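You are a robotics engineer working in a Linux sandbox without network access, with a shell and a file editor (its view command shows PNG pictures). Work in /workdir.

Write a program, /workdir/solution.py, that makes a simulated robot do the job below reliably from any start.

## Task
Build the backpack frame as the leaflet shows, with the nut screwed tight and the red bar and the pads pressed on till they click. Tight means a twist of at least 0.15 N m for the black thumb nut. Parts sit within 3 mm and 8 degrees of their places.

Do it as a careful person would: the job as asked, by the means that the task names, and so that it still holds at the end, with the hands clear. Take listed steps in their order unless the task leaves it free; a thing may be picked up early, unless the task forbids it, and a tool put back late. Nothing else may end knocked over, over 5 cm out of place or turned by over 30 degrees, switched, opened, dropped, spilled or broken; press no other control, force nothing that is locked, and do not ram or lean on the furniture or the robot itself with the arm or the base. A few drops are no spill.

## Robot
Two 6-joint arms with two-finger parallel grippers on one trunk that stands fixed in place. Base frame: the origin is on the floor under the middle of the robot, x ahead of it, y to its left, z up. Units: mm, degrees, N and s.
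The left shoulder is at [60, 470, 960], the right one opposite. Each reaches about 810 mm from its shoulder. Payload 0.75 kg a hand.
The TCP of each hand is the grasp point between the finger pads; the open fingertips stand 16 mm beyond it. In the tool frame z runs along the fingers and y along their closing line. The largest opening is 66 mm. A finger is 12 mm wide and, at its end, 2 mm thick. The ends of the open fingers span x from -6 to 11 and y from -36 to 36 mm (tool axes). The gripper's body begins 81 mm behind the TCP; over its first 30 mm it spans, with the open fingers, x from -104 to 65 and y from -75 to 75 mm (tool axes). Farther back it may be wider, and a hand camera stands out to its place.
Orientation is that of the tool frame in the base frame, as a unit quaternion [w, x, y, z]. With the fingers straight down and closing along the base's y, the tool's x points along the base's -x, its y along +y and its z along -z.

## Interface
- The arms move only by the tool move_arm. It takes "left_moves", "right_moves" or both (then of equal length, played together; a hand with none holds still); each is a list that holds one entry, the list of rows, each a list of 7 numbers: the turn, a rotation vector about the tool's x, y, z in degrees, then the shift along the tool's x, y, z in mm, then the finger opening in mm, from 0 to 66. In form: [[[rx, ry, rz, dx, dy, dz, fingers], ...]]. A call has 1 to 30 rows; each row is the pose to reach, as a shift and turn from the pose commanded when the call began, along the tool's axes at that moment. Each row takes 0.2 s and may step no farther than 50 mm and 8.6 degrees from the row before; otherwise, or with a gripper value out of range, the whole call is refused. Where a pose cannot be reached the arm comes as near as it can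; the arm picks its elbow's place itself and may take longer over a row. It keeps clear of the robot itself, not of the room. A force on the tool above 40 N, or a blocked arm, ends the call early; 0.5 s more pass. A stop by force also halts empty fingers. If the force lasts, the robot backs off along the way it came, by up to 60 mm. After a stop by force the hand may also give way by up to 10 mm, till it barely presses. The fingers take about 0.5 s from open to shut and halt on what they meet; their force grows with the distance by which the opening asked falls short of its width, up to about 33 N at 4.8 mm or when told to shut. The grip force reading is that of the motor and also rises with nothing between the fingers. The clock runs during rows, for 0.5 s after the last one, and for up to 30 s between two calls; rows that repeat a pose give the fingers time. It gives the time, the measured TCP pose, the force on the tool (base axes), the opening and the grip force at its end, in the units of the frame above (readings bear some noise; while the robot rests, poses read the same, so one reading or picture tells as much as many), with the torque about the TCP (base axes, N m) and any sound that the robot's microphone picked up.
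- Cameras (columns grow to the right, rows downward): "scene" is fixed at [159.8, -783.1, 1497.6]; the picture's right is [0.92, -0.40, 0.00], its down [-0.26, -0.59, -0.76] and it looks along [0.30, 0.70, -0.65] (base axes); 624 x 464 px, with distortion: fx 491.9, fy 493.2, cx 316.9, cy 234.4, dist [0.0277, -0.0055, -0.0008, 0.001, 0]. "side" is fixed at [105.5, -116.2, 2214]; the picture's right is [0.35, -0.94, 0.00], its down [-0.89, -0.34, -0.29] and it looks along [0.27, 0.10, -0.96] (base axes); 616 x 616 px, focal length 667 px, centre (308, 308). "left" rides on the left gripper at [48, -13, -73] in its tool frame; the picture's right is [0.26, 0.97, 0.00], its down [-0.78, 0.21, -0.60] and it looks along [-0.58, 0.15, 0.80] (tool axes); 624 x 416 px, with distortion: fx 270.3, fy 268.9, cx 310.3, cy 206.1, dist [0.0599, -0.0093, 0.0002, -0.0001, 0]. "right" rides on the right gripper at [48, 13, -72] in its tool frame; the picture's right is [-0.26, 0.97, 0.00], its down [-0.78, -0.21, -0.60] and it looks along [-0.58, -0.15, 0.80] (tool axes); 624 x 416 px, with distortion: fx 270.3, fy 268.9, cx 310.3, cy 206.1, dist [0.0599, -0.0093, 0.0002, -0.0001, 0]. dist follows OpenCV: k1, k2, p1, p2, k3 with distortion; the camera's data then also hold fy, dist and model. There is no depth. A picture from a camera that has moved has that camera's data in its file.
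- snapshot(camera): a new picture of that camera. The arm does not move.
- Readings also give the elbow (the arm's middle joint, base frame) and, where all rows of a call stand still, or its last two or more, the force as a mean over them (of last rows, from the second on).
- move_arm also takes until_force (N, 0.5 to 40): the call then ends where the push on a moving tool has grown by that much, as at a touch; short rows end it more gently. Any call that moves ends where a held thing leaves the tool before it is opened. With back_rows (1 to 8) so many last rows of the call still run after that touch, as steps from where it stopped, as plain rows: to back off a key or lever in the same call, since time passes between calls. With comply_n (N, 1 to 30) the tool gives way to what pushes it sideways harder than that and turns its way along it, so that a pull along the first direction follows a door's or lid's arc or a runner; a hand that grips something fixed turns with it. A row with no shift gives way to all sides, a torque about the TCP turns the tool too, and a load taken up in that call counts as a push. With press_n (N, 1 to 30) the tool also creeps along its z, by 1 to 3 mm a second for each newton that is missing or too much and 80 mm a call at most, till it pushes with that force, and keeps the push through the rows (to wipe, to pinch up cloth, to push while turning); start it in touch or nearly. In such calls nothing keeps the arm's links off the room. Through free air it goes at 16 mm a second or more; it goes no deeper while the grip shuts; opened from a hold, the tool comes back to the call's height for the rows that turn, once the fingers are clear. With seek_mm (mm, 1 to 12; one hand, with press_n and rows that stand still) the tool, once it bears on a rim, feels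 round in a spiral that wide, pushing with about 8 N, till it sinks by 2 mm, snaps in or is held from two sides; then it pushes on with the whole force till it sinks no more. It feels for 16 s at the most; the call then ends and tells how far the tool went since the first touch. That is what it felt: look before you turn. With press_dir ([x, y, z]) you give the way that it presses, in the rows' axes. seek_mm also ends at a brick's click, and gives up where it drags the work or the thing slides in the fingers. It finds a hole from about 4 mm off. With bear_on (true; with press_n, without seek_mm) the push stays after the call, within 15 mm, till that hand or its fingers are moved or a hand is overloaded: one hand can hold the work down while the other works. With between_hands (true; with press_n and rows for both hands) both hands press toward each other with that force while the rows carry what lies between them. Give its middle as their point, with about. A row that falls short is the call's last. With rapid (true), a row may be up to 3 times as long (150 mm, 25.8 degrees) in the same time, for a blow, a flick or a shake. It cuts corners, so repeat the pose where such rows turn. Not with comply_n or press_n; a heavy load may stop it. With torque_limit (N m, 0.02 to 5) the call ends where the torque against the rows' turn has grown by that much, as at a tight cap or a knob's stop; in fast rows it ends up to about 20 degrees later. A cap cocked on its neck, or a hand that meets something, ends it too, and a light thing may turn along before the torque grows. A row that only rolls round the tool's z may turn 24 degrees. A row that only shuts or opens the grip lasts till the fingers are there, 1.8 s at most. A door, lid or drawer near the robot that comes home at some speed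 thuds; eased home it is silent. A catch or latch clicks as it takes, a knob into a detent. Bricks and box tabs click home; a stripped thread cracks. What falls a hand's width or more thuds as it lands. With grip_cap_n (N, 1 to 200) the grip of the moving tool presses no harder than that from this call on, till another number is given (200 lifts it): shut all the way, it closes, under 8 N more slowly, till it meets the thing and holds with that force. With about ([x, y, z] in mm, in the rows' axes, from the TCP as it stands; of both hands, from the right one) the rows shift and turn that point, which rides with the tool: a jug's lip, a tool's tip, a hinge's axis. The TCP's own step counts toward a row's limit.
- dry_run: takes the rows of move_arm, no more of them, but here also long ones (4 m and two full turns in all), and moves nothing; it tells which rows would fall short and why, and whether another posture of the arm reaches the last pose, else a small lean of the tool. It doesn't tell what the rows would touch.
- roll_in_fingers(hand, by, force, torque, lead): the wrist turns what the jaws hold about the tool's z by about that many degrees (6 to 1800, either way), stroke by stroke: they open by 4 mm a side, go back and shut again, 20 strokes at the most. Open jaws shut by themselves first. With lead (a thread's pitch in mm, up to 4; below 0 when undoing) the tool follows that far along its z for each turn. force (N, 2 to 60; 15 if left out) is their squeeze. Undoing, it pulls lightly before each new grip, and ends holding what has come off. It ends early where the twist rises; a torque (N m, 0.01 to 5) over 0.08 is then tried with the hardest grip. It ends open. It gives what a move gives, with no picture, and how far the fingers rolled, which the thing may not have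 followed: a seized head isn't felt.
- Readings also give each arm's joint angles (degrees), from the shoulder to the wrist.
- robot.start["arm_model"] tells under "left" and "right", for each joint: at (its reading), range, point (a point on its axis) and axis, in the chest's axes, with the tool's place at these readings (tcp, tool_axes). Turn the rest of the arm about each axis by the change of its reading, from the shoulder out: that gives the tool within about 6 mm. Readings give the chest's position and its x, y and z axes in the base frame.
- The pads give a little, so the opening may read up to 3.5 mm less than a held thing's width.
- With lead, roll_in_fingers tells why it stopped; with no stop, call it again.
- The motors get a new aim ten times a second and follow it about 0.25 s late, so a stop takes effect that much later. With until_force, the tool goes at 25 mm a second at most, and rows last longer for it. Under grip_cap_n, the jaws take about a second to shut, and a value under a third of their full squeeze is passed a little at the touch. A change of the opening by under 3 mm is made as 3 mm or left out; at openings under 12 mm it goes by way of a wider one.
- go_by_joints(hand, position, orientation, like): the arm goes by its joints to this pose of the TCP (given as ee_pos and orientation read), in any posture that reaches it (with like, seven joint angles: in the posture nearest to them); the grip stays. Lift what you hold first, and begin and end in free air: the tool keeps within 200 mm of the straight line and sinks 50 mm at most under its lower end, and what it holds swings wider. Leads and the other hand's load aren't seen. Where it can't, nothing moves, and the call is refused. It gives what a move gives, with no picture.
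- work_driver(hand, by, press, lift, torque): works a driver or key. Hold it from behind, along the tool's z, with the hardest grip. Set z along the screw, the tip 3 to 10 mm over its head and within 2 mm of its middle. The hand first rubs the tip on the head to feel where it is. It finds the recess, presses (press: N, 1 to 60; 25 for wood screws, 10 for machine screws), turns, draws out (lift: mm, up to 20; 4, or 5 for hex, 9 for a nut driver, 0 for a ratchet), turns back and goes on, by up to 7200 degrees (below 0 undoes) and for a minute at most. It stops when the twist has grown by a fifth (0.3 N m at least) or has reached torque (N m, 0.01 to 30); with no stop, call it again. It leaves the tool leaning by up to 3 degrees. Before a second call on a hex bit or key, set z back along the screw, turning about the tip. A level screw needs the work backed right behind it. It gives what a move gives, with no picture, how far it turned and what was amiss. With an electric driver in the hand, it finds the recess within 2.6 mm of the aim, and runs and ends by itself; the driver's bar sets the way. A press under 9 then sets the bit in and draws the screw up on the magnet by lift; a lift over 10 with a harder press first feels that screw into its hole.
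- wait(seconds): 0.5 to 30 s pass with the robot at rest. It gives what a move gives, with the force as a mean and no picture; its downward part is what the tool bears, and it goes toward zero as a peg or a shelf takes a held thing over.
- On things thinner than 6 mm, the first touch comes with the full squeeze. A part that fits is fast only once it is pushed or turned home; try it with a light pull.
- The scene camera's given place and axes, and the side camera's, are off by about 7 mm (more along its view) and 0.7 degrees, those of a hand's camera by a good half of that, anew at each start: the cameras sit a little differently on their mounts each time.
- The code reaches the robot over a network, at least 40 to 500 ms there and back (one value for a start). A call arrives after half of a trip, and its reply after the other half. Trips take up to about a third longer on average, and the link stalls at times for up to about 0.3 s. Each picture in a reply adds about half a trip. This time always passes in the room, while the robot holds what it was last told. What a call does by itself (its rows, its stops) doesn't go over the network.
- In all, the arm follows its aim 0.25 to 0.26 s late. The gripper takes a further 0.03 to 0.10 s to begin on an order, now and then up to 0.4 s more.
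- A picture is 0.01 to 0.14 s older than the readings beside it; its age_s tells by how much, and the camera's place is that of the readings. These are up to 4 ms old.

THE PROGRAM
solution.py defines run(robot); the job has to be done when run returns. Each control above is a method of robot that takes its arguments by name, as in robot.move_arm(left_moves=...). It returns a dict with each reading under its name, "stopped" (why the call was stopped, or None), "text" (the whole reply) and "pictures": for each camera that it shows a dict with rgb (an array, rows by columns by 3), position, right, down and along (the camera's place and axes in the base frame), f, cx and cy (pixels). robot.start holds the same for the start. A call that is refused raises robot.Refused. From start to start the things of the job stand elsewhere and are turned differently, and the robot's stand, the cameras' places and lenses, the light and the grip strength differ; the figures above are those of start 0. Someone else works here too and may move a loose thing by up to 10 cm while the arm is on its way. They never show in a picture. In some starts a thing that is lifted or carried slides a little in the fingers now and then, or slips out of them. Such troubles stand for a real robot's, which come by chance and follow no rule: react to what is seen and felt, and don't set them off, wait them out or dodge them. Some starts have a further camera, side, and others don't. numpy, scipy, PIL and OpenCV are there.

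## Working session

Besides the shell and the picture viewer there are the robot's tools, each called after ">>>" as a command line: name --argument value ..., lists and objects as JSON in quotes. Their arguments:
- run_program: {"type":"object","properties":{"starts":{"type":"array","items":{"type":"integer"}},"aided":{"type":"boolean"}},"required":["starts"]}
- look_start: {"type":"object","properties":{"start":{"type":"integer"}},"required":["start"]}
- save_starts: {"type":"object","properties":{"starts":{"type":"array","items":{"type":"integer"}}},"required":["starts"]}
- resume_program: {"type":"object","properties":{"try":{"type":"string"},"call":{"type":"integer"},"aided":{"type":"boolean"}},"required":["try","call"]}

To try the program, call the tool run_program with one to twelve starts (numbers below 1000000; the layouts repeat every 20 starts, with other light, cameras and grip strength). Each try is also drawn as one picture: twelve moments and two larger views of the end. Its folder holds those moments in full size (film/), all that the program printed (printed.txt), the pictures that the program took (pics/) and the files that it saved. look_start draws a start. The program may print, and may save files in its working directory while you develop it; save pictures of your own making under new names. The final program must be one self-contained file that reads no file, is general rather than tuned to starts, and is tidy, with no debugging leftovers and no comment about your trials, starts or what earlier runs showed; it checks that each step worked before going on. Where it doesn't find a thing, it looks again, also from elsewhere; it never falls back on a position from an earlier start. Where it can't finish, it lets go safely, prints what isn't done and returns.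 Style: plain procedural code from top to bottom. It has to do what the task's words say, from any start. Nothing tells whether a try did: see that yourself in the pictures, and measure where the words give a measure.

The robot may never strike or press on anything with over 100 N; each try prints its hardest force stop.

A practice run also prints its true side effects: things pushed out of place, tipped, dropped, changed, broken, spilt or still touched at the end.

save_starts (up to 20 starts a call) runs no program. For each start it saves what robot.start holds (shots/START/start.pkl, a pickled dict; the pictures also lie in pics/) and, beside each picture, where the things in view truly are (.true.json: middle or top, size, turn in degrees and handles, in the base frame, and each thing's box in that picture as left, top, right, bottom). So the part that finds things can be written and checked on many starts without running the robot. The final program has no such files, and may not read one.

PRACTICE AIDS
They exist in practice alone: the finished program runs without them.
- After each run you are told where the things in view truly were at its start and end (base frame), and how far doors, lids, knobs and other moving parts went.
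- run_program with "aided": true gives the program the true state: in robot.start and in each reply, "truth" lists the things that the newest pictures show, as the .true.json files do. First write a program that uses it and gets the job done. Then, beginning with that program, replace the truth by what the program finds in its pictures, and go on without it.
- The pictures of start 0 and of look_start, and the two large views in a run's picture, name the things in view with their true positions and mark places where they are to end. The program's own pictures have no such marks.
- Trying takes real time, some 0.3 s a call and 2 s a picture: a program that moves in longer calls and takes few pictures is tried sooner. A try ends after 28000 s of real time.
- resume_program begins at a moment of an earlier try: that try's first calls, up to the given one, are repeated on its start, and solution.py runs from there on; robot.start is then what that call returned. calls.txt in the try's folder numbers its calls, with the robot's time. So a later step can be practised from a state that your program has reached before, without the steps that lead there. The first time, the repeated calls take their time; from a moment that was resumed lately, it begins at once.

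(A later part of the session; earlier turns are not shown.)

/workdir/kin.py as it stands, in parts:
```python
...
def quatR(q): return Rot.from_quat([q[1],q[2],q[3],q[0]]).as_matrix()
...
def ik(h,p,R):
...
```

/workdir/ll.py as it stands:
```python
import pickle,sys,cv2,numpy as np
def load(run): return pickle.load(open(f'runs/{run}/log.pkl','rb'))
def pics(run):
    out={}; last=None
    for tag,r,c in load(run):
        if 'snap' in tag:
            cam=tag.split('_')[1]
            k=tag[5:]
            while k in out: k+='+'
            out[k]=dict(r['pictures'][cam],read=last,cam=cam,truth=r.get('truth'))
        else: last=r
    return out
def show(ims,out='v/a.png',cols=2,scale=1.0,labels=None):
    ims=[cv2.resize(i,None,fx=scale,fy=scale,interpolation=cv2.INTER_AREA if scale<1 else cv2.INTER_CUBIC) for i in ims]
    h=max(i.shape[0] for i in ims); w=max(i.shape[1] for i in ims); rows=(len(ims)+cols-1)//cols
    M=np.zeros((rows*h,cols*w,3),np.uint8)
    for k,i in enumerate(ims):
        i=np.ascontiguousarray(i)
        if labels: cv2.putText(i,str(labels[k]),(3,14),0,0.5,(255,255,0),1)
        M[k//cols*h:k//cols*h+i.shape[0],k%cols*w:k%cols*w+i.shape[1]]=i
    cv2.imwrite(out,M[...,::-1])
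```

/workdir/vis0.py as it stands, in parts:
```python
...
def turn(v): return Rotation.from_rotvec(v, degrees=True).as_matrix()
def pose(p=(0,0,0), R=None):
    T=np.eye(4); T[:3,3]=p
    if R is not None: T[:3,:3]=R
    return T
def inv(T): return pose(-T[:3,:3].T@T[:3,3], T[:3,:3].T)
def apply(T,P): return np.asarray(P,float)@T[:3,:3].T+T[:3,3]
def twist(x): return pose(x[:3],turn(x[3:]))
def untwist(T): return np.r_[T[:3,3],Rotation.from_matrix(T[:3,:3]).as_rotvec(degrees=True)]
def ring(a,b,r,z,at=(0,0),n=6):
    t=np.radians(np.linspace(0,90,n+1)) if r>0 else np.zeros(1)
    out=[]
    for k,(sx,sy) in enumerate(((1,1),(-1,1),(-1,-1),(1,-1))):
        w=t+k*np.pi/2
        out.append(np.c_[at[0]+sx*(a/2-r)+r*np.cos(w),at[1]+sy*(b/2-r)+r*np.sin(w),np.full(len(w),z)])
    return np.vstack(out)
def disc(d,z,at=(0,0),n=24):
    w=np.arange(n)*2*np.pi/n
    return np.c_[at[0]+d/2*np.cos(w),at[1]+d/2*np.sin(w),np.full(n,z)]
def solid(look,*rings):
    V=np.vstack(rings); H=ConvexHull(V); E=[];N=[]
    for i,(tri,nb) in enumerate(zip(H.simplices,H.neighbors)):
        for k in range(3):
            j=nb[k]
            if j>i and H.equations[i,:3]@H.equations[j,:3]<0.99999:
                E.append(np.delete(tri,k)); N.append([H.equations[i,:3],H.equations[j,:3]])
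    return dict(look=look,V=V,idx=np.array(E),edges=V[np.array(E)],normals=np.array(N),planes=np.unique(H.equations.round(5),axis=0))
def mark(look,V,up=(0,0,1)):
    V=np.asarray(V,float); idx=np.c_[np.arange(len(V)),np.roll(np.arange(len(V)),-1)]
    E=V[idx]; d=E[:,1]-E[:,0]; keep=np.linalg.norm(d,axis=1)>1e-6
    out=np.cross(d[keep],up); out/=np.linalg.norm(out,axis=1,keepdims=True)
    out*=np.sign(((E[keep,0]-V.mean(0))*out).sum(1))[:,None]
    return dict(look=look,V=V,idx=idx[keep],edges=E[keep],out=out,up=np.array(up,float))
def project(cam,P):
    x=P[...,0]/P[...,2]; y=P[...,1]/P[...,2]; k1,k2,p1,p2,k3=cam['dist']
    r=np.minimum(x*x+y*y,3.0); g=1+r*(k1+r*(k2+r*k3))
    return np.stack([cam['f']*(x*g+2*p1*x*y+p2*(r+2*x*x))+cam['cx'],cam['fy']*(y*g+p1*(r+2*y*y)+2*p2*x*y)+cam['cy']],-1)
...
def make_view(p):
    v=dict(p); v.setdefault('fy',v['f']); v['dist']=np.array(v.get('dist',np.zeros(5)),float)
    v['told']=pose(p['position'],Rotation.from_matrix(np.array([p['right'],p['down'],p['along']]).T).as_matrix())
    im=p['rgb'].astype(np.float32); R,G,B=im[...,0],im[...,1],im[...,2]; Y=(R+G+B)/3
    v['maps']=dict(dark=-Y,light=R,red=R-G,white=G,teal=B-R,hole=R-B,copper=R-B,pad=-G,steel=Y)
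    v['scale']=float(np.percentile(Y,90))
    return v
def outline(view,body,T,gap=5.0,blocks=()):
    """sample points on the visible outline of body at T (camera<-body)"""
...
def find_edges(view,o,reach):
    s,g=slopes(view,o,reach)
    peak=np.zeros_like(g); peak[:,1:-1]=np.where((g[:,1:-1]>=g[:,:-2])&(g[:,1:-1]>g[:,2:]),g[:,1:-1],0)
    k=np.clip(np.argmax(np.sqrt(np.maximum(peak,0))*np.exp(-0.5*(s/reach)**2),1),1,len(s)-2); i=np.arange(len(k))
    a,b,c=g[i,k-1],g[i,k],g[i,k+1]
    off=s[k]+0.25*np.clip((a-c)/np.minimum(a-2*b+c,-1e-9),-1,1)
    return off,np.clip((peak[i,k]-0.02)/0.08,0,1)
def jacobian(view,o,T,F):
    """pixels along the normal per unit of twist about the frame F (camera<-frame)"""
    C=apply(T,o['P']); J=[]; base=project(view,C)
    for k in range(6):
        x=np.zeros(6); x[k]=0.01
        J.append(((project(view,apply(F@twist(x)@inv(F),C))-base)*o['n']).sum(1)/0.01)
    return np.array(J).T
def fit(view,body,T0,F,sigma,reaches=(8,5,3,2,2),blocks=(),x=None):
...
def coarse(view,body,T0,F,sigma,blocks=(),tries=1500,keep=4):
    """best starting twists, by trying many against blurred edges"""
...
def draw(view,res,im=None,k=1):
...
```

>>> run_program --starts '[2,3,6]' --aided true

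```text
start 2: the program ran to its end; ended at 262 s after 260 calls; force stops 0; side effects: none; picture: runs/005_start2/film.png
truly, at the start (base frame, mm): frame stay middle [505.0, -365.0, 761.0], turned 89.0 degrees; frame stay middle [504.0, -425.0, 761.0], turned 89.0 degrees; teal hip plate middle [541.0, 363.0, 758.0], turned -94.0 degrees; red top bar middle [541.0, 278.0, 756.0], turned -94.0 degrees; black thumb nut middle [404.0, 279.0, 754.0], turned -3.0 degrees; shoulder pad middle [409.0, 374.0, 757.0], turned -94.0 degrees; shoulder pad middle [346.0, 378.0, 757.0], turned -94.0 degrees; lumbar pad middle [321.0, 258.0, 759.0], turned -106.0 degrees; pad board middle [478.0, 322.0, 748.0], turned -94.0 degrees; backpack frame sheet middle [470.0, 30.0, 755.0], turned -90.0 degrees
truly, at the end (base frame, mm): frame stay middle [505.0, -365.0, 761.0], turned 89.0 degrees; frame stay middle [504.0, -425.0, 761.0], turned 89.0 degrees; teal hip plate middle [541.0, 363.0, 758.0], turned -94.0 degrees; red top bar middle [541.0, 278.0, 756.0], turned -94.0 degrees; black thumb nut middle [404.0, 279.0, 754.0], turned -3.0 degrees; shoulder pad middle [409.0, 374.0, 757.0], turned -94.0 degrees; shoulder pad middle [346.0, 378.0, 757.0], turned -94.0 degrees; lumbar pad middle [321.0, 258.0, 759.0], turned -106.0 degrees; pad board middle [478.0, 322.0, 748.0], turned -94.0 degrees; stay board middle [504.0, -397.0, 750.0], turned -91.0 degrees; teal cord lock barrel middle [610.0, -695.0, 764.0], turned -90.0 degrees; backpack frame sheet middle [470.0, 30.0, 755.0], turned -90.0 degrees
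jump [-0.8 -0.2 -6.4] [] 1.1
jump [-1.4  0.5 -8.8] [] 2.9

start 3: the program ran to its end; ended at 273 s after 260 calls; force stops 0; side effects: none; picture: runs/005_start3/film.png
truly, at the start (base frame, mm): frame stay middle [594.0, -354.0, 761.0], turned 97.0 degrees; frame stay middle [601.0, -413.0, 761.0], turned 97.0 degrees; teal hip plate middle [598.0, 373.0, 758.0], turned -89.0 degrees; red top bar middle [605.0, 288.0, 756.0], turned -89.0 degrees; black thumb nut middle [496.0, 251.0, 754.0], turned 126.0 degrees; shoulder pad middle [466.0, 373.0, 757.0], turned -89.0 degrees; shoulder pad middle [403.0, 372.0, 757.0], turned -89.0 degrees; lumbar pad middle [420.0, 277.0, 759.0], turned 1.0 degrees; pad board middle [539.0, 327.0, 748.0], turned -89.0 degrees; backpack frame sheet middle [520.0, 30.0, 755.0], turned -90.0 degrees
truly, at the end (base frame, mm): frame stay middle [594.0, -354.0, 761.0], turned 97.0 degrees; frame stay middle [601.0, -413.0, 761.0], turned 97.0 degrees; teal hip plate middle [598.0, 373.0, 758.0], turned -89.0 degrees; red top bar middle [605.0, 288.0, 756.0], turned -89.0 degrees; black thumb nut middle [496.0, 251.0, 754.0], turned 126.0 degrees; shoulder pad middle [466.0, 373.0, 757.0], turned -89.0 degrees; shoulder pad middle [403.0, 372.0, 757.0], turned -89.0 degrees; lumbar pad middle [420.0, 277.0, 759.0], turned 1.0 degrees; pad board middle [539.0, 327.0, 748.0], turned -89.0 degrees; stay board middle [598.0, -385.0, 750.0], turned -83.0 degrees; backpack frame sheet middle [520.0, 30.0, 755.0], turned -90.0 degrees; teal cord lock barrel middle [660.0, -695.0, 764.0], turned -90.0 degrees
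jump [-1.   0.5 -7.1] [] 1.2
jump [-1.3  0.7 -9.2] [] 3.1

start 6: the program ran to its end; ended at 318 s after 260 calls; force stops 0; side effects: none; picture: runs/005_start6/film.png
truly, at the start (base frame, mm): frame stay middle [554.0, -297.0, 761.0], turned 107.0 degrees; frame stay middle [572.0, -354.0, 761.0], turned 107.0 degrees; teal hip plate middle [580.0, 400.0, 758.0], turned -90.0 degrees; red top bar middle [596.0, 326.0, 756.0], turned 77.0 degrees; black thumb nut middle [461.0, 337.0, 754.0], turned -48.0 degrees; shoulder pad middle [448.0, 403.0, 757.0], turned -90.0 degrees; shoulder pad middle [377.0, 370.0, 757.0], turned -23.0 degrees; lumbar pad middle [381.0, 283.0, 759.0], turned 175.0 degrees; backpack frame sheet middle [520.0, 80.0, 755.0], turned -90.0 degrees; pad board middle [520.0, 355.0, 748.0], turned -90.0 degrees; stay board middle [563.0, -327.0, 750.0], turned -73.0 degrees
truly, at the end (base frame, mm): frame stay middle [554.0, -297.0, 761.0], turned 107.0 degrees; frame stay middle [572.0, -354.0, 761.0], turned 107.0 degrees; teal hip plate middle [580.0, 400.0, 758.0], turned -90.0 degrees; red top bar middle [568.0, 337.0, 756.0], turned 76.0 degrees; black thumb nut middle [461.0, 337.0, 754.0], turned -48.0 degrees; shoulder pad middle [448.0, 403.0, 757.0], turned -90.0 degrees; shoulder pad middle [377.0, 370.0, 757.0], turned -23.0 degrees; lumbar pad middle [381.0, 283.0, 759.0], turned 175.0 degrees; pad board middle [520.0, 355.0, 748.0], turned -90.0 degrees; stay board middle [563.0, -327.0, 750.0], turned -73.0 degrees; backpack frame sheet middle [520.0, 80.0, 755.0], turned -90.0 degrees; teal cord lock barrel middle [660.0, -645.0, 764.0], turned -90.0 degrees
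jump [-1.5 -0.7 -6.9] [] 1.4
jump [-1.   0.3 -8.6] [] 3.4
```

```bash
cd /workdir; python3 - <<'E'
from ll import *
from kin import *
import cv2
np.set_printoptions(suppress=True,linewidth=170,precision=2,floatmode='fixed')
L=load('005_start3')
h='left'; prev=None; rows=[]
for i,(tag,r,c) in enumerate(L):
    if tag in('step','wait','s') and i>130:
        qc=ik(h,c[h][0],c[h][1]); qr=ik(h,r[h+'_ee_pos'],quatR(r[h+'_orientation']))
        rows.append((tag,c[h][0],np.array(r[h+'_ee_pos']),qc,np.array(r[h+'_joint angles'])[[0,1,3,4,5,6]]*[-1,1,1,1,1,-1],np.array(r[h+'_force'])))
p0=rows[0][1]
for t,pc,p,qc,q,f in rows:
    print(t[0],' '.join(f'{x:3.0f}' for x in pc-p0),'|',' '.join(f'{x:5.1f}' for x in p-p0),'|',' '.join(f'{x:5.2f}' for x in (q-qc)[[0,1,2,4]]),'|',' '.join(f'{x:4.0f}' for x in f))
E
```

```text
s   0   0   0 |  -2.2   3.8  -7.6 |  0.14  0.63  0.42  0.05 |   -6    6    0
s   0   0   2 |  -3.1   3.7  -7.5 |  0.14  0.79  0.55  0.06 |   -5    5   -0
s   0   0   4 |  -3.6   4.2  -7.6 |  0.14  0.95  0.58  0.07 |   -4    4   -1
s   0   0   6 |  -4.1   4.6  -7.1 |  0.14  1.11  0.62  0.07 |   -4    4   -2
s   0   0   8 |  -4.4   4.9  -7.0 |  0.14  1.26  0.76 -0.02 |   -2    2   -2
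s   0   0  10 |  -4.6   5.1  -6.5 |  0.14  1.42  0.80 -0.12 |   -2    1   -3
s   0   0  12 |  -4.8   5.4  -5.6 |  0.14  1.57  0.74  0.08 |   -1    2   -3
w   0   0  12 |  -4.3   4.9  -5.0 |  0.14  1.57  0.64  0.08 |   -1    1   -3
s   0   0  10 |  -4.2   4.8  -4.7 |  0.14  1.42  0.40  0.38 |   -0    1   -2
s   0   0   8 |  -3.8   4.4  -4.5 |  0.04  1.26  0.26  0.48 |    1   -1   -0
s   0   0   6 |  -3.0   3.5  -4.3 |  0.04  1.01  0.22  0.37 |    4   -3   -0
s   0   0   4 |  -2.5   3.0  -4.4 |  0.04  0.85  0.08  0.47 |    3   -3    1
s   0   0   2 |  -2.4   2.9  -5.2 |  0.04  0.69  0.15  0.36 |    3   -3    1
s   0   0   0 |  -2.2   2.7  -5.3 |  0.04  0.53  0.02  0.55 |   -1   -0    2
s   0   0  -2 |  -1.7   2.1  -6.1 |  0.04  0.47 -0.11  0.54 |    0   -1    2
s   0   0  -4 |  -1.5   1.7  -7.4 |  0.04  0.40 -0.04  0.33 |    1   -1    3
s   0   0  -6 |  -1.5   1.7  -9.1 |  0.04  0.44 -0.06  0.42 |    1   -1    4
s   0   0  -8 |  -1.1   1.4 -11.5 |  0.04  0.47 -0.08  0.41 |    1   -1    4
s   0   0 -10 |  -1.1   1.2 -13.3 |  0.04  0.50 -0.20  0.39 |    2   -1    4
s   0   0 -12 |  -1.1   1.3 -15.0 |  0.04  0.53 -0.31  0.48 |    1   -2    3
w   0   0 -12 |  -1.1   1.3 -15.6 |  0.04  0.53 -0.21  0.48 |   -0    1    2
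s   0   0  -8 |  -1.5   1.7 -15.9 |  0.04  0.97  0.02  0.01 |    0    0   -0
s   0   0  -4 |  -3.0   3.3 -16.4 |  0.04  1.30  0.26  0.03 |   -1    0   -2
s   0   0   0 |  -3.7   4.1 -15.7 |  0.04  1.63  0.32  0.05 |   -4    2   -2
s   0   0   4 |  -4.5   4.8 -15.7 |  0.04  1.95  0.48 -0.13 |   -0    1   -3
s   0   0   8 |  -5.7   5.5 -14.9 |  0.04  2.16  0.66 -0.02 |    0   -0   -5
s   0   0  12 |  -5.8   6.2 -11.4 |  0.04  2.17  0.84 -0.22 |    0   -0   -5
s   0   0  16 |  -4.9   5.2  -7.3 |  0.04  2.27  0.54 -0.01 |    0   -1   -5
s   0   0  20 |  -5.3   5.4  -4.1 |  0.04  2.36  0.65 -0.11 |    1   -0   -4
w   0   0  20 |  -4.7   4.9  -2.8 |  0.04  2.26  0.55 -0.01 |    0   -0   -4
s   0   0  16 |  -4.2   4.4  -2.4 |  0.04  1.97  0.24  0.49 |    1   -1   -2
s   0   0  12 |  -2.9   3.1  -1.8 |  0.04  1.57 -0.06  0.38 |    3   -3    0
s   0   0   8 |  -1.9   1.9  -1.8 |  0.04  1.26 -0.34  0.58 |    2   -2    1
s   0   0   4 |  -0.7   1.0  -1.6 |  0.04  0.95 -0.62  0.67 |    1   -2    3
s   0   0   0 |  -0.8   1.1  -3.6 |  0.04  0.63 -0.38  0.55 |    1   -1    2
w   0   0   0 |  -1.1   1.0  -4.2 |  0.04  0.73 -0.38  0.55 |    1   -0    2
s   1   0   0 |  -1.1   1.5  -5.5 | -0.04  0.70 -0.15  0.45 |   -2    2    2
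s   2   0   0 |  -1.2   1.4  -6.6 | -0.12  0.66  0.09  0.34 |   -5    4    1
s   3   0   0 |  -1.2   1.3  -6.7 | -0.20  0.53  0.33  0.23 |   -5    4    1
s   4   0   0 |  -0.6   1.4  -7.6 | -0.28  0.69  0.37  0.23 |   -7    6    0
s   5   0   0 |  -0.1   1.2  -7.4 | -0.26  0.56  0.51  0.12 |   -7    7    0
s   6   0   0 |   1.4   1.7  -7.9 | -0.24  0.62  0.56  0.01 |   -7    6   -1
w   6   0   0 |   1.7   1.5  -7.8 | -0.24  0.62  0.46  0.01 |   -6    6   -0
s   5   0   0 |   1.7   1.5  -7.8 | -0.16  0.76  0.21  0.12 |   -4    3    0
s   4   0   0 |   1.8   1.5  -7.8 |  0.02  0.89 -0.03  0.23 |    1   -0    1
s   3   0   0 |   1.7   1.6  -7.9 |  0.10  1.03 -0.27  0.33 |    0   -1    0
s   2   0   0 |   0.7   2.3  -9.1 |  0.18  1.16 -0.31  0.44 |    5   -3    1
s   1   0   0 |   0.1   3.0 -10.2 |  0.26  1.30 -0.35  0.45 |    5   -3    0
s   0   0   0 |  -1.7   3.1 -12.1 |  0.14  1.43 -0.18  0.35 |    6   -5   -1
s  -1   0   0 |  -2.0   2.9 -12.2 |  0.22  1.56 -0.32  0.45 |    5   -4   -1
s  -2   0   0 |  -3.3   3.5 -13.4 |  0.30  1.69 -0.26  0.46 |    6   -5   -1
s  -3   0   0 |  -3.7   3.6 -13.9 |  0.28  1.83 -0.39  0.46 |    6   -6    0
w  -3   0   0 |  -4.0   3.7 -14.0 |  0.28  1.73 -0.29  0.46 |    5   -5   -0
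s  -3   1   0 |  -4.2   3.8 -14.1 |  0.20  1.85 -0.51  0.56 |    6   -6   -0
s  -3   2   0 |  -5.9   4.8 -15.7 |  0.11  1.98 -0.33  0.45 |    7   -6   -1
s  -3   3   0 |  -6.8   5.8 -17.6 |  0.03  2.10 -0.15  0.35 |    8   -8   -3
s  -3   4   0 |  -7.0   5.9 -17.8 | -0.06  2.12 -0.27  0.44 |    7   -7   -2
s  -3   5   0 |  -7.0   6.8 -18.6 | -0.15  2.25 -0.29  0.44 |    8   -7   -1
s  -3   6   0 |  -7.7   8.2 -19.1 | -0.13  2.27 -0.21  0.43 |    8   -8   -2
w  -3   6   0 |  -7.8   8.4 -18.9 | -0.13  2.17 -0.11  0.33 |    8   -6   -3
s  -3   5   0 |  -7.8   8.4 -18.7 | -0.05  2.05  0.11  0.24 |    4   -4   -2
s  -3   4   0 |  -7.6   8.2 -18.5 |  0.04  1.92  0.33  0.14 |    1   -2   -3
s  -3   3   0 |  -7.4   8.1 -18.3 |  0.13  1.80  0.45  0.05 |   -2    1   -3
s  -3   2   0 |  -7.3   8.0 -18.0 |  0.21  1.68  0.67 -0.05 |   -2    2   -4
s  -3   1   0 |  -6.8   6.5 -16.3 |  0.20  1.55  0.59 -0.04 |   -2    3   -2
s  -3   0   0 |  -6.4   5.8 -15.3 |  0.28  1.43  0.61  0.06 |   -2    4   -2
s  -3  -1   0 |  -6.9   4.0 -14.5 |  0.17  1.30  0.63 -0.04 |   -4    3   -2
s  -3  -2   0 |  -6.2   3.2 -13.0 |  0.25  1.18  0.56 -0.03 |   -4    3   -1
s  -3  -3   0 |  -6.0   2.8 -12.5 |  0.34  1.05  0.78 -0.03 |   -4    4   -1
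w  -3  -3   0 |  -5.9   2.5 -12.2 |  0.34  1.05  0.68 -0.03 |   -5    5   -1
s  -3   7   0 |  -7.3   9.7 -18.7 | -0.12  2.19 -0.23  0.43 |    9   -8   -3
s  -3  17   0 |  -7.2  19.8 -17.4 | -0.10  2.09 -0.14  0.44 |    9   -6   -3
w  -3  17   0 |  -7.4  20.0 -17.1 | -0.10  1.99 -0.04  0.34 |    6   -6   -2
s -13  17   0 | -15.4  20.6 -17.4 |  0.22  2.17 -0.39  0.51 |    6   -7   -2
s -23  17   0 | -25.1  19.9 -16.7 |  0.17  2.22 -0.45  0.53 |    8   -7   -2
w -23  17   0 | -25.3  20.2 -16.7 |  0.17  2.22 -0.35  0.43 |    7   -7   -2
s -23  17 -10 | -24.2  18.9 -17.9 |  0.17  1.21 -0.54  0.62 |    4   -3    0
s -23  17 -20 | -23.2  17.4 -21.9 |  0.07  0.66 -0.66  0.80 |    1   -0    2
s -23  17 -30 | -23.6  17.7 -31.9 |  0.07  0.47 -0.41  0.64 |    1   -1    3
w -23  17 -30 | -23.9  18.0 -32.9 |  0.07  0.57 -0.31  0.64 |    1    0    2
s -13  17 -30 | -18.2  19.9 -36.7 | -0.18  0.39  0.73 -0.03 |   -6    5    1
s  -3  17 -30 |  -7.7  20.9 -37.0 | -0.00  0.36  0.77  0.06 |   -6    5    1
w  -3  17 -30 |  -7.2  20.4 -37.2 | -0.00  0.46  0.57  0.06 |   -6    5    0
```

```bash
cd /workdir; cat > cal_fing.py <<'E'
from vis0 import *
from ll import *
from ba import *
from kin import quatR
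np.set_printoptions(suppress=True,linewidth=170,precision=2,floatmode='fixed')
FP=dict(tx0=-6.,tx1=6.,tz=16.,ty=2.,ix0=-14.,ox1=16.,oy=27.,y0=0.,y1=0.)
def finger(p,w,s):
    g=type('P',(),p)
    V=np.array([[g.tx0,g.y0,g.tz],[g.tx1,g.y0,g.tz],[g.tx1,g.ty,g.tz],[g.tx0,g.ty,g.tz],[g.ix0,g.y1,-50],[g.ox1,g.y1,-50],[g.ox1,g.oy,-50],[g.ix0,g.oy,-50]])
    V[:,1]=s*(V[:,1]+w/2); return solid('dark',V)
def mount(v,r,h):
    return inv(pose(r[h+'_ee_pos'],quatR(r[h+'_orientation'])))@v['told']
if __name__=='__main__':
    Ms={'left':[],'right':[]}
    for run in('005_start2','005_start3','005_start6'):
        for k,p in pics(run).items():
            v=make_view(p); Ms[p['cam']].append(untwist(mount(v,p['read'],p['cam'])))
        print(run,[ (np.median(Ms[h][-22:],0),np.std(Ms[h][-22:],0)) for h in Ms])
    M={h:twist(np.median(Ms[h],0)) for h in Ms}; pickle.dump(M,open('M.pkl','wb'))
    for h in M: print(h,M[h].round(4).tolist())
    P=pics('005_start3'); ims=[]
    for h in('left','right'):
        for w in(66,48,34,24,10):
            v=make_view(P[f'{h}_f{w}']); ww=v['read'][h+'_gripper_width']; B=[finger(FP,ww,s) for s in(-1,1)]
            T=inv(M[h]); o=outline(v,B,T)
            if w!=48: ims.append(draw(v,dict(o=o,T=T,r=o['w']*0,q=o['w']*0+1))); print(ww)
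    show(ims,cols=4,scale=.75)
E
python3 cal_fing.py
```

```text
005_start2 [(array([ 48.76, -11.74, -72.97, -31.20, -24.01,  72.47]), array([0.30, 0.24, 0.16, 0.06, 0.05, 0.05])), (array([ 47.88,  12.61, -72.79, -25.64, -33.37, 100.78]), array([0.29, 0.30, 0.17, 0.07, 0.07, 0.08]))]
005_start3 [(array([ 49.45, -12.70, -73.40, -31.13, -24.01,  72.40]), array([0.38, 0.37, 0.23, 0.10, 0.06, 0.10])), (array([ 47.81,  13.22, -72.94, -25.72, -33.30, 100.83]), array([0.34, 0.41, 0.25, 0.06, 0.08, 0.10]))]
005_start6 [(array([ 47.98, -13.81, -73.29, -31.18, -23.99,  72.40]), array([0.38, 0.34, 0.28, 0.07, 0.09, 0.08])), (array([ 48.36,  13.03, -73.06, -25.67, -33.32, 100.76]), array([0.51, 0.45, 0.30, 0.10, 0.10, 0.06]))]
left [[0.2561, -0.7753, -0.5773, 48.7626], [0.9666, 0.2056, 0.1527, -12.7032], [0.0003, -0.5971, 0.8022, -73.2505], [0.0, 0.0, 0.0, 1.0]]
right [[-0.2558, -0.776, -0.5765, 48.0516], [0.9667, -0.2053, -0.1525, 12.9532], [-0.0, -0.5964, 0.8027, -72.9047], [0.0, 0.0, 0.0, 1.0]]
66.1
33.8
23.9
9.9
66.1
33.8
23.9
9.9
```

View /workdir/v/a.png

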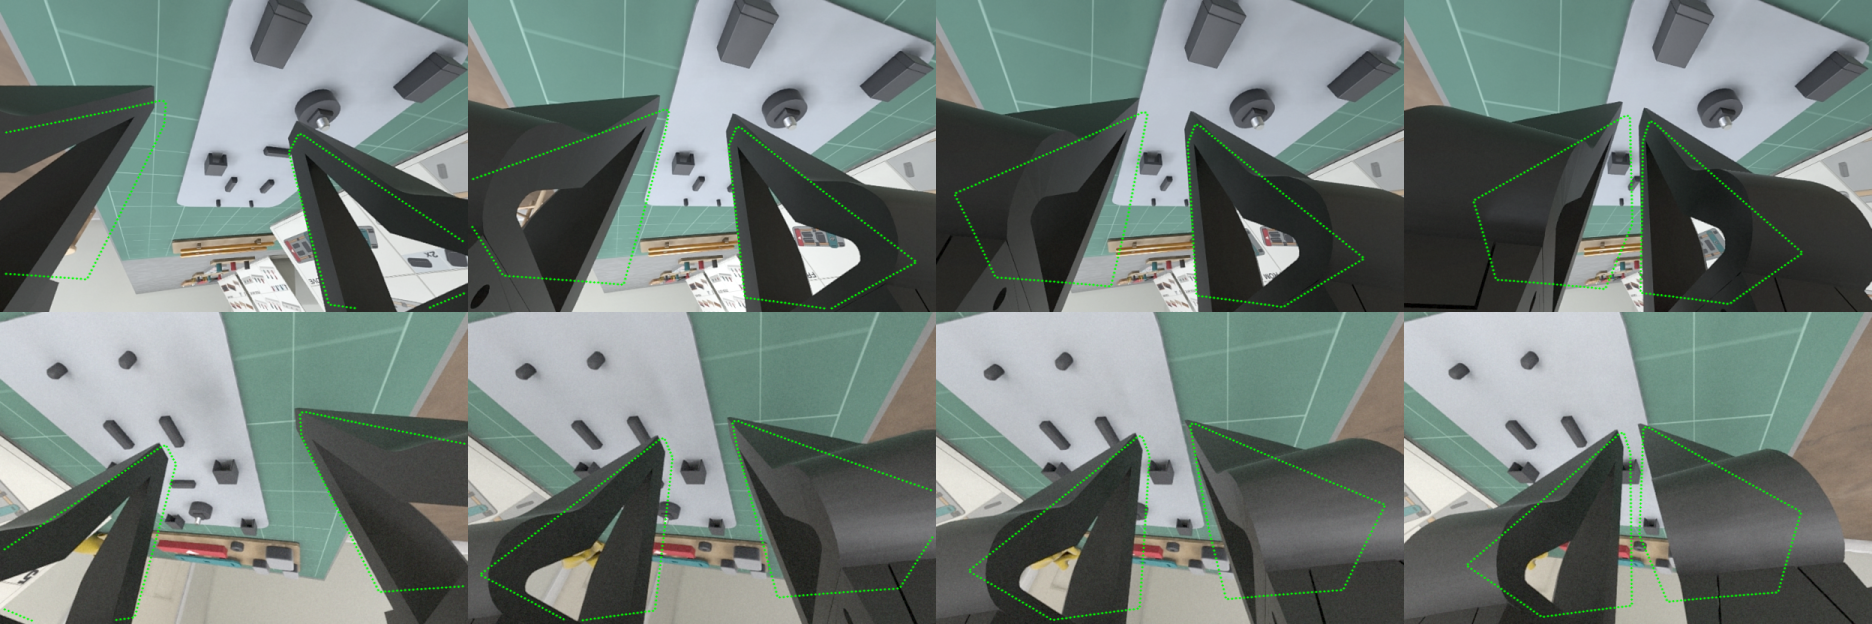

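```bash
cd /workdir; cat > ba.py <<'E'
from vis0 import *
def pts(B0,B,o):
    P=np.zeros((len(o['t']),3))
    for k in set(o['own']):
        m=o['own']==k; E=B[k]['V'][B0[k]['idx'][o['edge'][m]]]
        P[m]=E[:,0]+o['t'][m,None]*(E[:,1]-E[:,0])
    return P
def bundle(make,par,free,items,reaches=(6,4,3,3,2,2,2),psig=3.0):
    """items: list of dict(view,T,[F,sigma,T0,blocks,arg,group])"""
    par=dict(par); p0=np.array([par[k] for k in free]); G={}
    for i,it in enumerate(items):
        it.setdefault('x',np.zeros(6)); it.setdefault('T0',it['T']); it.setdefault('F',it['T']); it.setdefault('sigma',np.array([20,20,20,10,10,10.]))
        it['g']=G.setdefault(it.get('group',i),len(G))
    X=np.zeros((len(G),6)); S=np.zeros((len(G),6))
    for it in items: X[it['g']]=it['x']; S[it['g']]=it['sigma']
    for reach in reaches:
        cache={}; D=[]
        for it in items:
            a=it.get('arg',())
            if a not in cache: cache[a]=make(par,*a),[make({**par,k:par[k]+0.02},*a) for k in free]
            B0,Bs=cache[a]; x=X[it['g']]
            v=it['view']; T=it['F']@twist(x)@inv(it['F'])@it['T0']; o=outline(v,B0,T,blocks=it.get('blocks',())); off,q=find_edges(v,o,reach)
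            J=jacobian(v,o,T,it['F']@twist(x)); Rr=twist(x)[:3,:3].T; J=np.c_[J[:,:3]@Rr,J[:,3:]@Rr]
            base=project(v,apply(T,o['P']))
            Js=np.array([((project(v,apply(T,pts(B0,B,o)))-base)*o['n']).sum(1)/0.02 for B in Bs]).T
            D.append([J,Js,off,q*o['w'],off.copy(),o,q])
        n=len(free); N=n+6*len(G)
        for c in (reach,reach/2,reach/3,reach/3):
            H=np.diag(np.r_[np.ones(n)/psig**2,1/S.ravel()**2]); b=-H@np.r_[np.array([par[k] for k in free])-p0,X.ravel()]
            for it,(J,Js,off,q,r,o,_) in zip(items,D):
                w=q/(1+(r/c)**2)**2; A=np.c_[Js,J]; ix=np.r_[np.arange(n),n+6*it['g']+np.arange(6)]
                H[np.ix_(ix,ix)]+=A.T@(w[:,None]*A); b[ix]+=A.T@(w*off)
            dx=np.linalg.solve(H,b)
            for it,d in zip(items,D): d[4]=d[2]-d[1]@dx[:n]-d[0]@dx[n+6*it['g']:n+6*it['g']+6]
        for k,d in zip(free,dx): par[k]+=d
        X+=dx[n:].reshape(-1,6)
        for i,it in enumerate(items):
            it['x']=X[it['g']].copy(); it['T']=it['F']@twist(it['x'])@inv(it['F'])@it['T0']; it['res']=dict(T=it['T'],o=D[i][5],r=D[i][4],q=D[i][6])
    r=np.concatenate([d[4] for d in D]); print('inl',np.mean(abs(r)<1).round(3),'rms',np.sqrt(np.mean(r[abs(r)<1]**2)).round(3))
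    sd=np.sqrt(np.diag(np.linalg.inv(H)))[:n]*.5
    print(', '.join(f'{k}={par[k]:.2f}({s:.2f})' for k,s in zip(free,sd)))
    return par
E
cat > t.py <<'E'
from cal_fing import *
M=pickle.load(open('M.pkl','rb'))
M['left'][:3,3]=[48.3,-13,-73]; M['right'][:3,3]=[48.3,13,-73]
FP=dict(tx0=-6.,tx1=6.,tz=16.,ty=2.,ix0=-11.,ox1=12.,oy=16.,y0=0.,y1=0.,ix1=12.)
def fingers(p,w):
    g=type('P',(),p); B=[]
    for s in(-1,1):
        V=np.array([[g.tx0,g.y0,g.tz],[g.tx1,g.y0,g.tz],[g.tx1,g.ty,g.tz],[g.tx0,g.ty,g.tz],[g.ix0,g.y1,-20],[g.ox1,g.y1,-20],[g.ox1,g.oy,-20],[g.ix0,g.oy,-20]])
        V[:,1]=s*(V[:,1]+w/2); b=solid('dark',V); m=b['edges'][:,:,2].max(1)>0
        for a in('edges','idx','normals'): b[a]=b[a][m]
        B.append(b)
    return B
items=[]
def add(v,h,w,g):
    T0=inv(M[h]); F=np.eye(4); sg=np.array([2.5,2.5,2.5,.3,.3,.3]); B=fingers(FP,w)
    old=[i for i in items if i['group']==g]
    if old: x=old[0]['x']
    else: x=max([fit(v,B,T0,F,sg,x=x) for x in coarse(v,B,T0,F,sg)],key=lambda r:r['n'])['x']
    items.append(dict(view=v,T=T0,F=F,sigma=sg,x=x,arg=(w,),group=g,h=h))
for run in('005_start2','005_start3','005_start6'):
    P=pics(run)
    for h in('left','right'):
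        for w in(66,48,34):
            v=make_view(P[f'{h}_f{w}']); add(v,h,round(v['read'][h+'_gripper_width']*2)/2,run+h)
for s in range(20):
    d=pickle.load(open(f'shots/{s}/start.pkl','rb'))
    for h in('left','right'): add(make_view(d['pictures'][h]),h,66.,f'{s}{h}')
par=bundle(fingers,FP,['tx0','tx1','tz','ty','ix0','ox1','oy','y0','y1'],items,reaches=(10,8,6,4,3,3,2,2))
for h in('left','right'):
    X=np.array([untwist(inv(M[h])@inv(it['T'])) for it in items[18:] if it['h']==h]); print(X.mean(0),X.std(0))
for it in items[:18:3]: print(it['group'],untwist(inv(it['T'])@inv(M[it['h']])),inv(it['T'])[:3,3])
for it in items[18:]:
    if it['group'][:-5 if it['h']=='right' else -4] in('2','3','6'): print(it['group'],inv(it['T'])[:3,3])
show([draw(items[i]['view'],items[i]['res'],k=2)[150:600,250:1000] for i in(6,8,9,11)],cols=2)
E
python3 t.py
```

```text
inl 0.964 rms 0.169
tx0=-1.67(0.19), tx1=8.28(0.19), tz=15.73(0.20), ty=1.78(0.06), ix0=-14.21(0.20), ox1=15.52(0.19), oy=17.19(0.14), y0=0.01(0.03), y1=3.42(0.04)
[-0.46  0.25 -0.29  0.00  0.01  0.05] [2.61 2.39 4.58 0.10 0.09 0.24]
[-0.23  0.04 -0.36 -0.04 -0.02  0.02] [1.74 2.66 3.49 0.13 0.12 0.25]
005_start2left [ 1.24 -0.17  0.82  0.08  0.19 -0.04] [ 49.29 -13.10 -72.36]
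005_start2right [ 0.75 -1.17  0.78 -0.08  0.30 -0.05] [ 48.67  11.69 -72.49]
005_start3left [-3.88  4.84  0.45 -0.33  0.30  0.44] [ 44.14  -8.21 -72.72]
005_start3right [-0.45  2.08  0.15 -0.27 -0.13  0.27] [ 47.95  14.97 -72.80]
005_start6left [-1.24 -2.32  6.48  0.38  0.03 -0.00] [ 47.02 -14.84 -66.63]
005_start6right [-2.49  0.41  3.89 -0.29 -0.31  0.21] [ 46.16  13.23 -68.91]
2left [ 49.34 -13.17 -72.26]
2right [ 48.74  11.84 -72.43]
3left [ 44.25  -8.25 -72.62]
3right [ 47.96  15.03 -72.70]
6left [ 47.04 -14.96 -66.59]
6right [ 46.11  13.37 -68.85]
```

View /workdir/v/a.png

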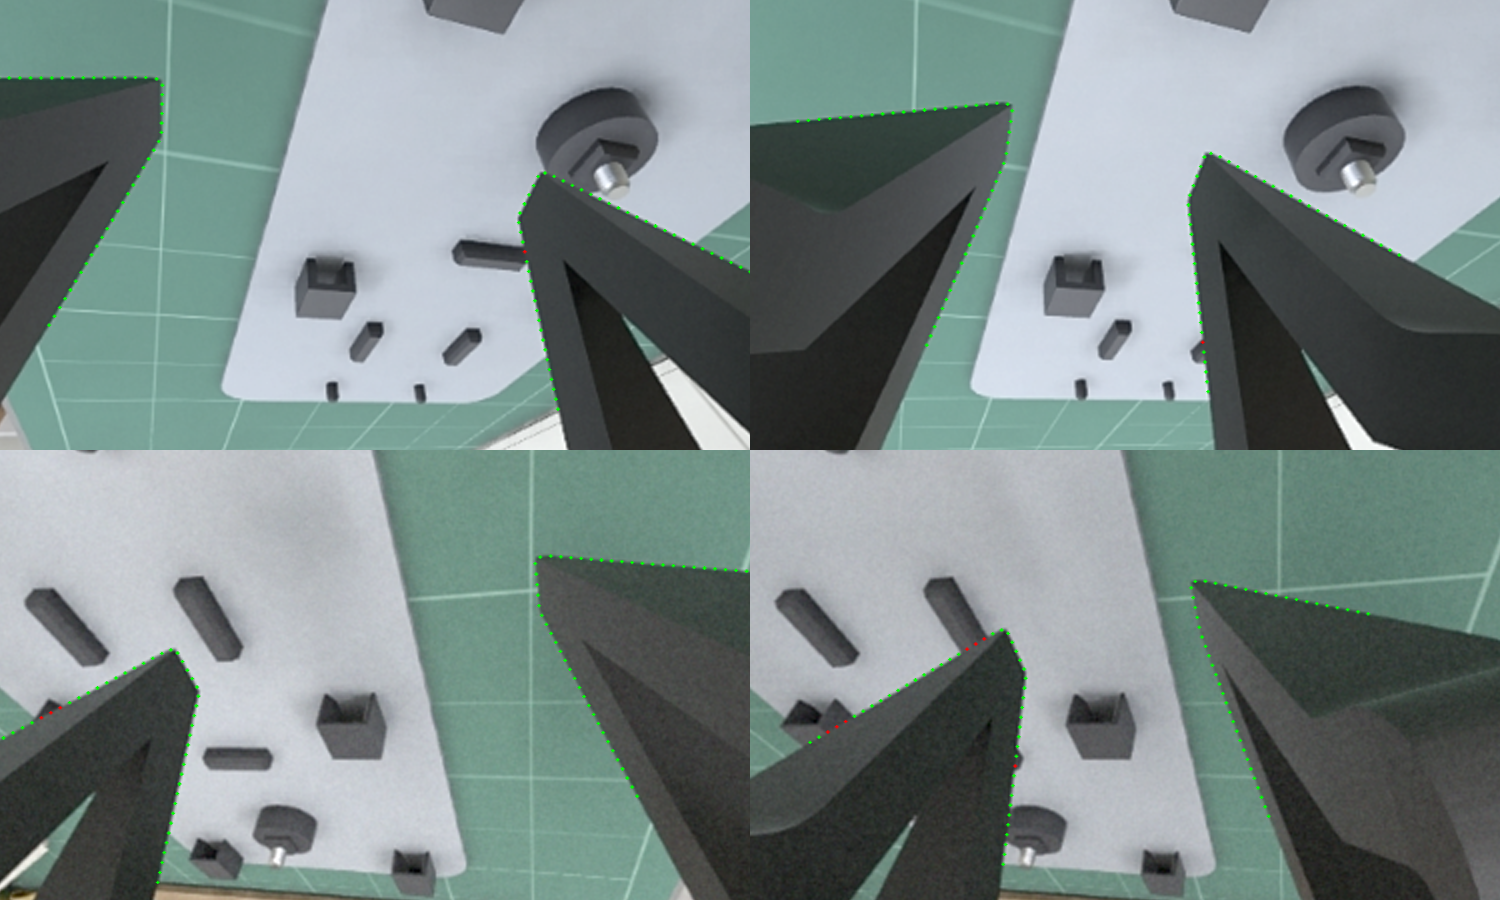

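```bash
cd /workdir; cat > models0.py <<'E'
from vis0 import *
MOUNT={'left':pose([48.3,-13,-73],turn([-31.17,-24.0,72.42])),'right':pose([48.3,13,-73],turn([-25.68,-33.33,100.79]))}
def box(look,a,b,z0,z1,at=(0,0),r=0): return solid(look,ring(a,b,r,z0,at),ring(a,b,r,z1,at))
def without(s,drop):
    keep=~drop(s['edges'])
    return {**s,**{a:s[a][keep] for a in('edges','idx','normals')}}
def sheet_model():
    B=[mark('light',ring(300,180,22,0))]
    open_end=lambda E:(np.abs(E[:,:,2]).max(1)<.01)&(np.abs(E[:,0,0]-E[:,1,0])<.01)
    for s in(-1,1):
        B+=[without(box('dark',28.9,19.3,0,15,(-126.6,s*62.05)),open_end),without(box('dark',21.8,19.3,0,15,(11,s*62.05)),open_end),box('dark',29.9,7.6,0,6.9,(62,s*27)),
            solid('dark',disc(6.9,0,(122,s*28),12),disc(6.9,9.6,(122,s*28),12),disc(4.8,11,(122,s*28),12))]
    return B+[box('dark',7.6,29.9,0,6.9,(-18,0)),solid('dark',disc(32,0,(-82.1,0)),disc(32,13.1,(-82.1,0))),solid(None,disc(17,13,(-82,0),8),disc(9,28,(-82,0),8))]
def wedge(w,s,z):
    k=(15.7-z)/35.7
    tip=np.array([[-1.67,0,15.7],[8.28,0,15.7],[8.28,1.78,15.7],[-1.67,1.78,15.7]])
    far=np.array([[-14.21,3.42,-20],[15.52,3.42,-20],[15.52,17.19,-20],[-14.21,17.19,-20]])
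    V=np.vstack([tip,tip+k*(far-tip)]); V[:,1]=s*(V[:,1]+w/2); return V
def finger_tips(w): return [without(solid('dark',wedge(w,s,-20)),lambda E:E[:,:,2].max(1)<0) for s in(-1,1)]
BUL=dict(cx=10.,cz=-42.,r=19.,ya=8.,yb=34.)
def bulge(w,s,p=BUL):
    a=np.radians(np.arange(-30,121,15)); x=np.r_[p['cx']+p['r']*np.cos(a),p['cx']+p['r']-6,-15,-15]; z=np.r_[p['cz']+p['r']*np.sin(a),-75,-75,p['cz']]
    return np.vstack([np.c_[x,np.full(len(x),s*(w/2+y)),z] for y in(p['ya'],p['yb'])])
def finger_mask(view,M,w,margin=4):
    m=np.zeros(view['rgb'].shape[:2],np.uint8)
    for s in(-1,1):
        for V in(wedge(w,s,-72),bulge(w,s)):
            E=solid(None,V)['edges']; t=np.linspace(0,1,12)[:,None,None]
            C=apply(inv(M),(E[:,0]*(1-t)+E[:,1]*t).reshape(-1,3)); C=C[C[:,2]>3]
            cv2.fillConvexPoly(m,cv2.convexHull(project(view,C).round().astype(np.int32)),1)
    return cv2.dilate(m,cv2.getStructuringElement(cv2.MORPH_ELLIPSE,(2*margin+1,)*2))
def find_mount(v,h,w):
    T0=inv(MOUNT[h]); F=np.eye(4); sg=np.array([2.5,2.5,4,.3,.3,.3]); B=finger_tips(w)
    r=max([fit(v,B,T0,F,sg,x=x) for x in coarse(v,B,T0,F,sg)],key=lambda r:r['n'])
    return inv(r['T'])
E
cat > t.py <<'E'
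from models0 import *
from ba import *
from ll import *
import models0
items=[]
for run in('005_start2','005_start3','005_start6'):
    P=pics(run)
    for h in('left','right'):
        M=find_mount(make_view(P[f'{h}_f66']),h,66)
        for w in(34,24,10,0):
            v=make_view(P[f'{h}_f{w}']); ww=round(v['read'][h+'_gripper_width'])
            items.append(dict(view=v,T=inv(M),sigma=np.full(6,1e-3),arg=(ww,),M=M))
def mk(p,w): return [solid('dark',bulge(w,s,p)) for s in(-1,1)]+[{**solid('dark',wedge(w,s,-72)),'edges':np.zeros((0,2,3)),'normals':np.zeros((0,2,3))} for s in(-1,1)]
par=bundle(mk,BUL,list(BUL),items,reaches=(50,40,30,20,15,10,6,4),psig=8)
models0.BUL.update(par)
ims=[]
for it in items[8:16]:
    m=finger_mask(it['view'],it['M'],it['arg'][0],2); im=draw(it['view'],None); cs,_=cv2.findContours(m,cv2.RETR_LIST,cv2.CHAIN_APPROX_NONE); cv2.drawContours(im,cs,-1,(255,0,0),1); ims.append(im)
show(ims,cols=4,scale=.75)
E
python3 t.py
```

```text
inl 0.28 rms 0.561
cx=-27.08(0.38), cz=-38.67(0.15), r=42.19(0.30), ya=16.31(0.22), yb=49.47(0.25)
```

View /workdir/v/a.png

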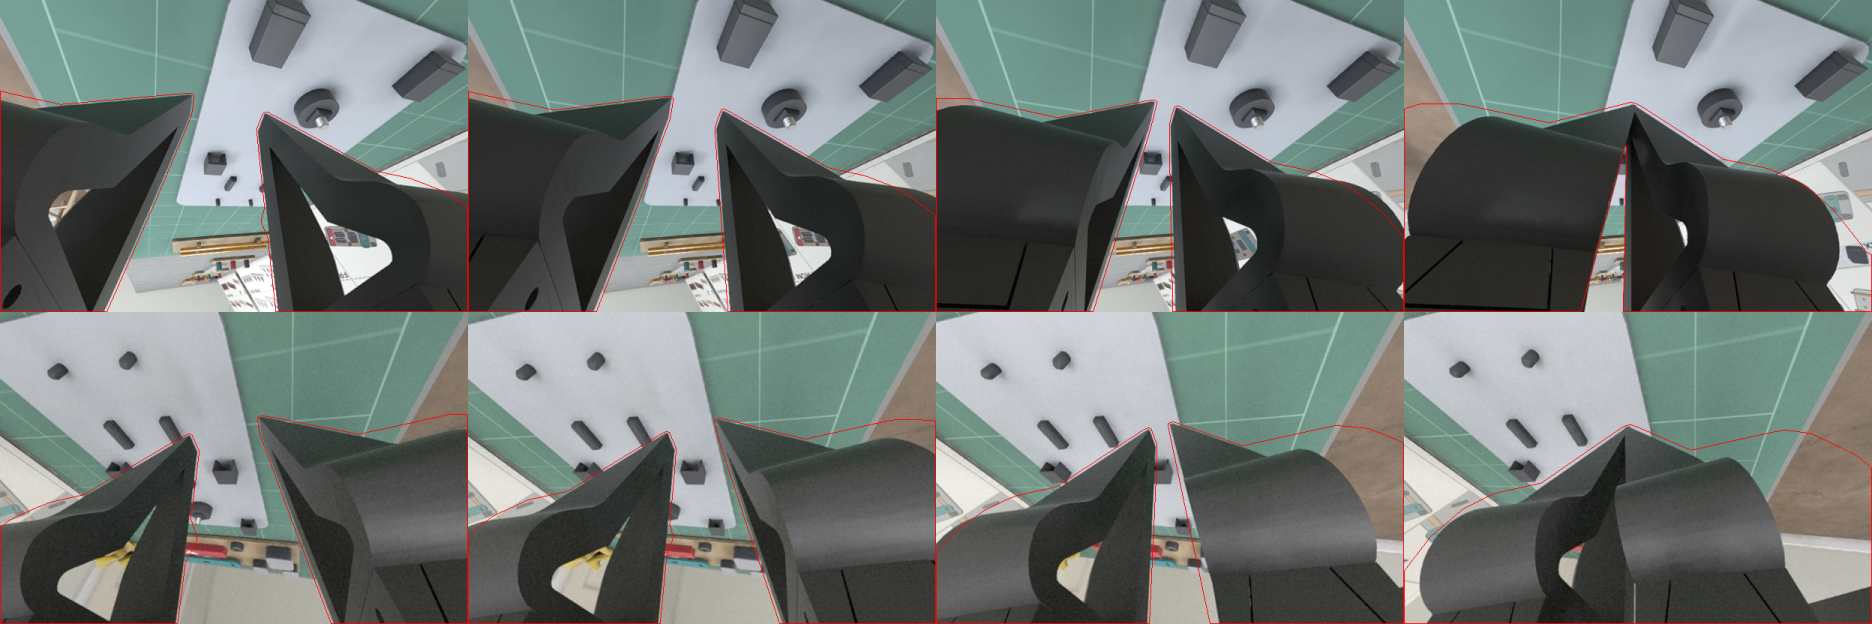

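```bash
cd /workdir; cat > t.py <<'E'
from models0 import *
from ll import *
import models0
from scipy.optimize import minimize
items=[]
for run in('005_start3','005_start2'):
    P=pics(run)
    for h in('left','right'):
        M=find_mount(make_view(P[f'{h}_f66']),h,66)
        for w in(34,24,10,0):
            v=make_view(P[f'{h}_f{w}']); ww=v['read'][h+'_gripper_width']
            im=cv2.GaussianBlur(v['rgb'],(0,0),1).astype(int); D=(im.max(2)<0.52*v['scale'])&(im.max(2)-im.min(2)<22)
            D=cv2.morphologyEx(D.astype(np.uint8),cv2.MORPH_OPEN,np.ones((9,9))); n,l,st,_=cv2.connectedComponentsWithStats(D); D=np.isin(l,[i for i in range(1,n) if st[i,4]>10000])
            items.append((v,M,ww,D))
def cost(x):
    models0.BUL.update(zip(BUL,x)); c=0
    for v,M,w,D in items[:8]:
        m=finger_mask(v,M,w,0)>0; c+=8*(D&~m).sum()+(m&~D).sum()
    return c
x0=np.array([3,-45,20,5,34.])
r=minimize(cost,x0,method='Nelder-Mead',options=dict(maxfev=220,initial_simplex=np.vstack([x0,x0+4*np.eye(5)]))); print(r.x,r.fun); cost(r.x)
ims=[]
for v,M,w,D in items[8:16]:
    m=finger_mask(v,M,w,3); im=draw(v,None); cs,_=cv2.findContours(m,cv2.RETR_LIST,cv2.CHAIN_APPROX_NONE); cv2.drawContours(im,cs,-1,(255,0,0),2); ims.append(im)
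show(ims,cols=4,scale=.55)
E
time python3 t.py
```

```text
[ 13.44256566 -52.52144389  14.74354605  18.49351837  25.57998355] 123183.0
real	0m6.740s
user	0m6.050s
sys	0m0.237s
```

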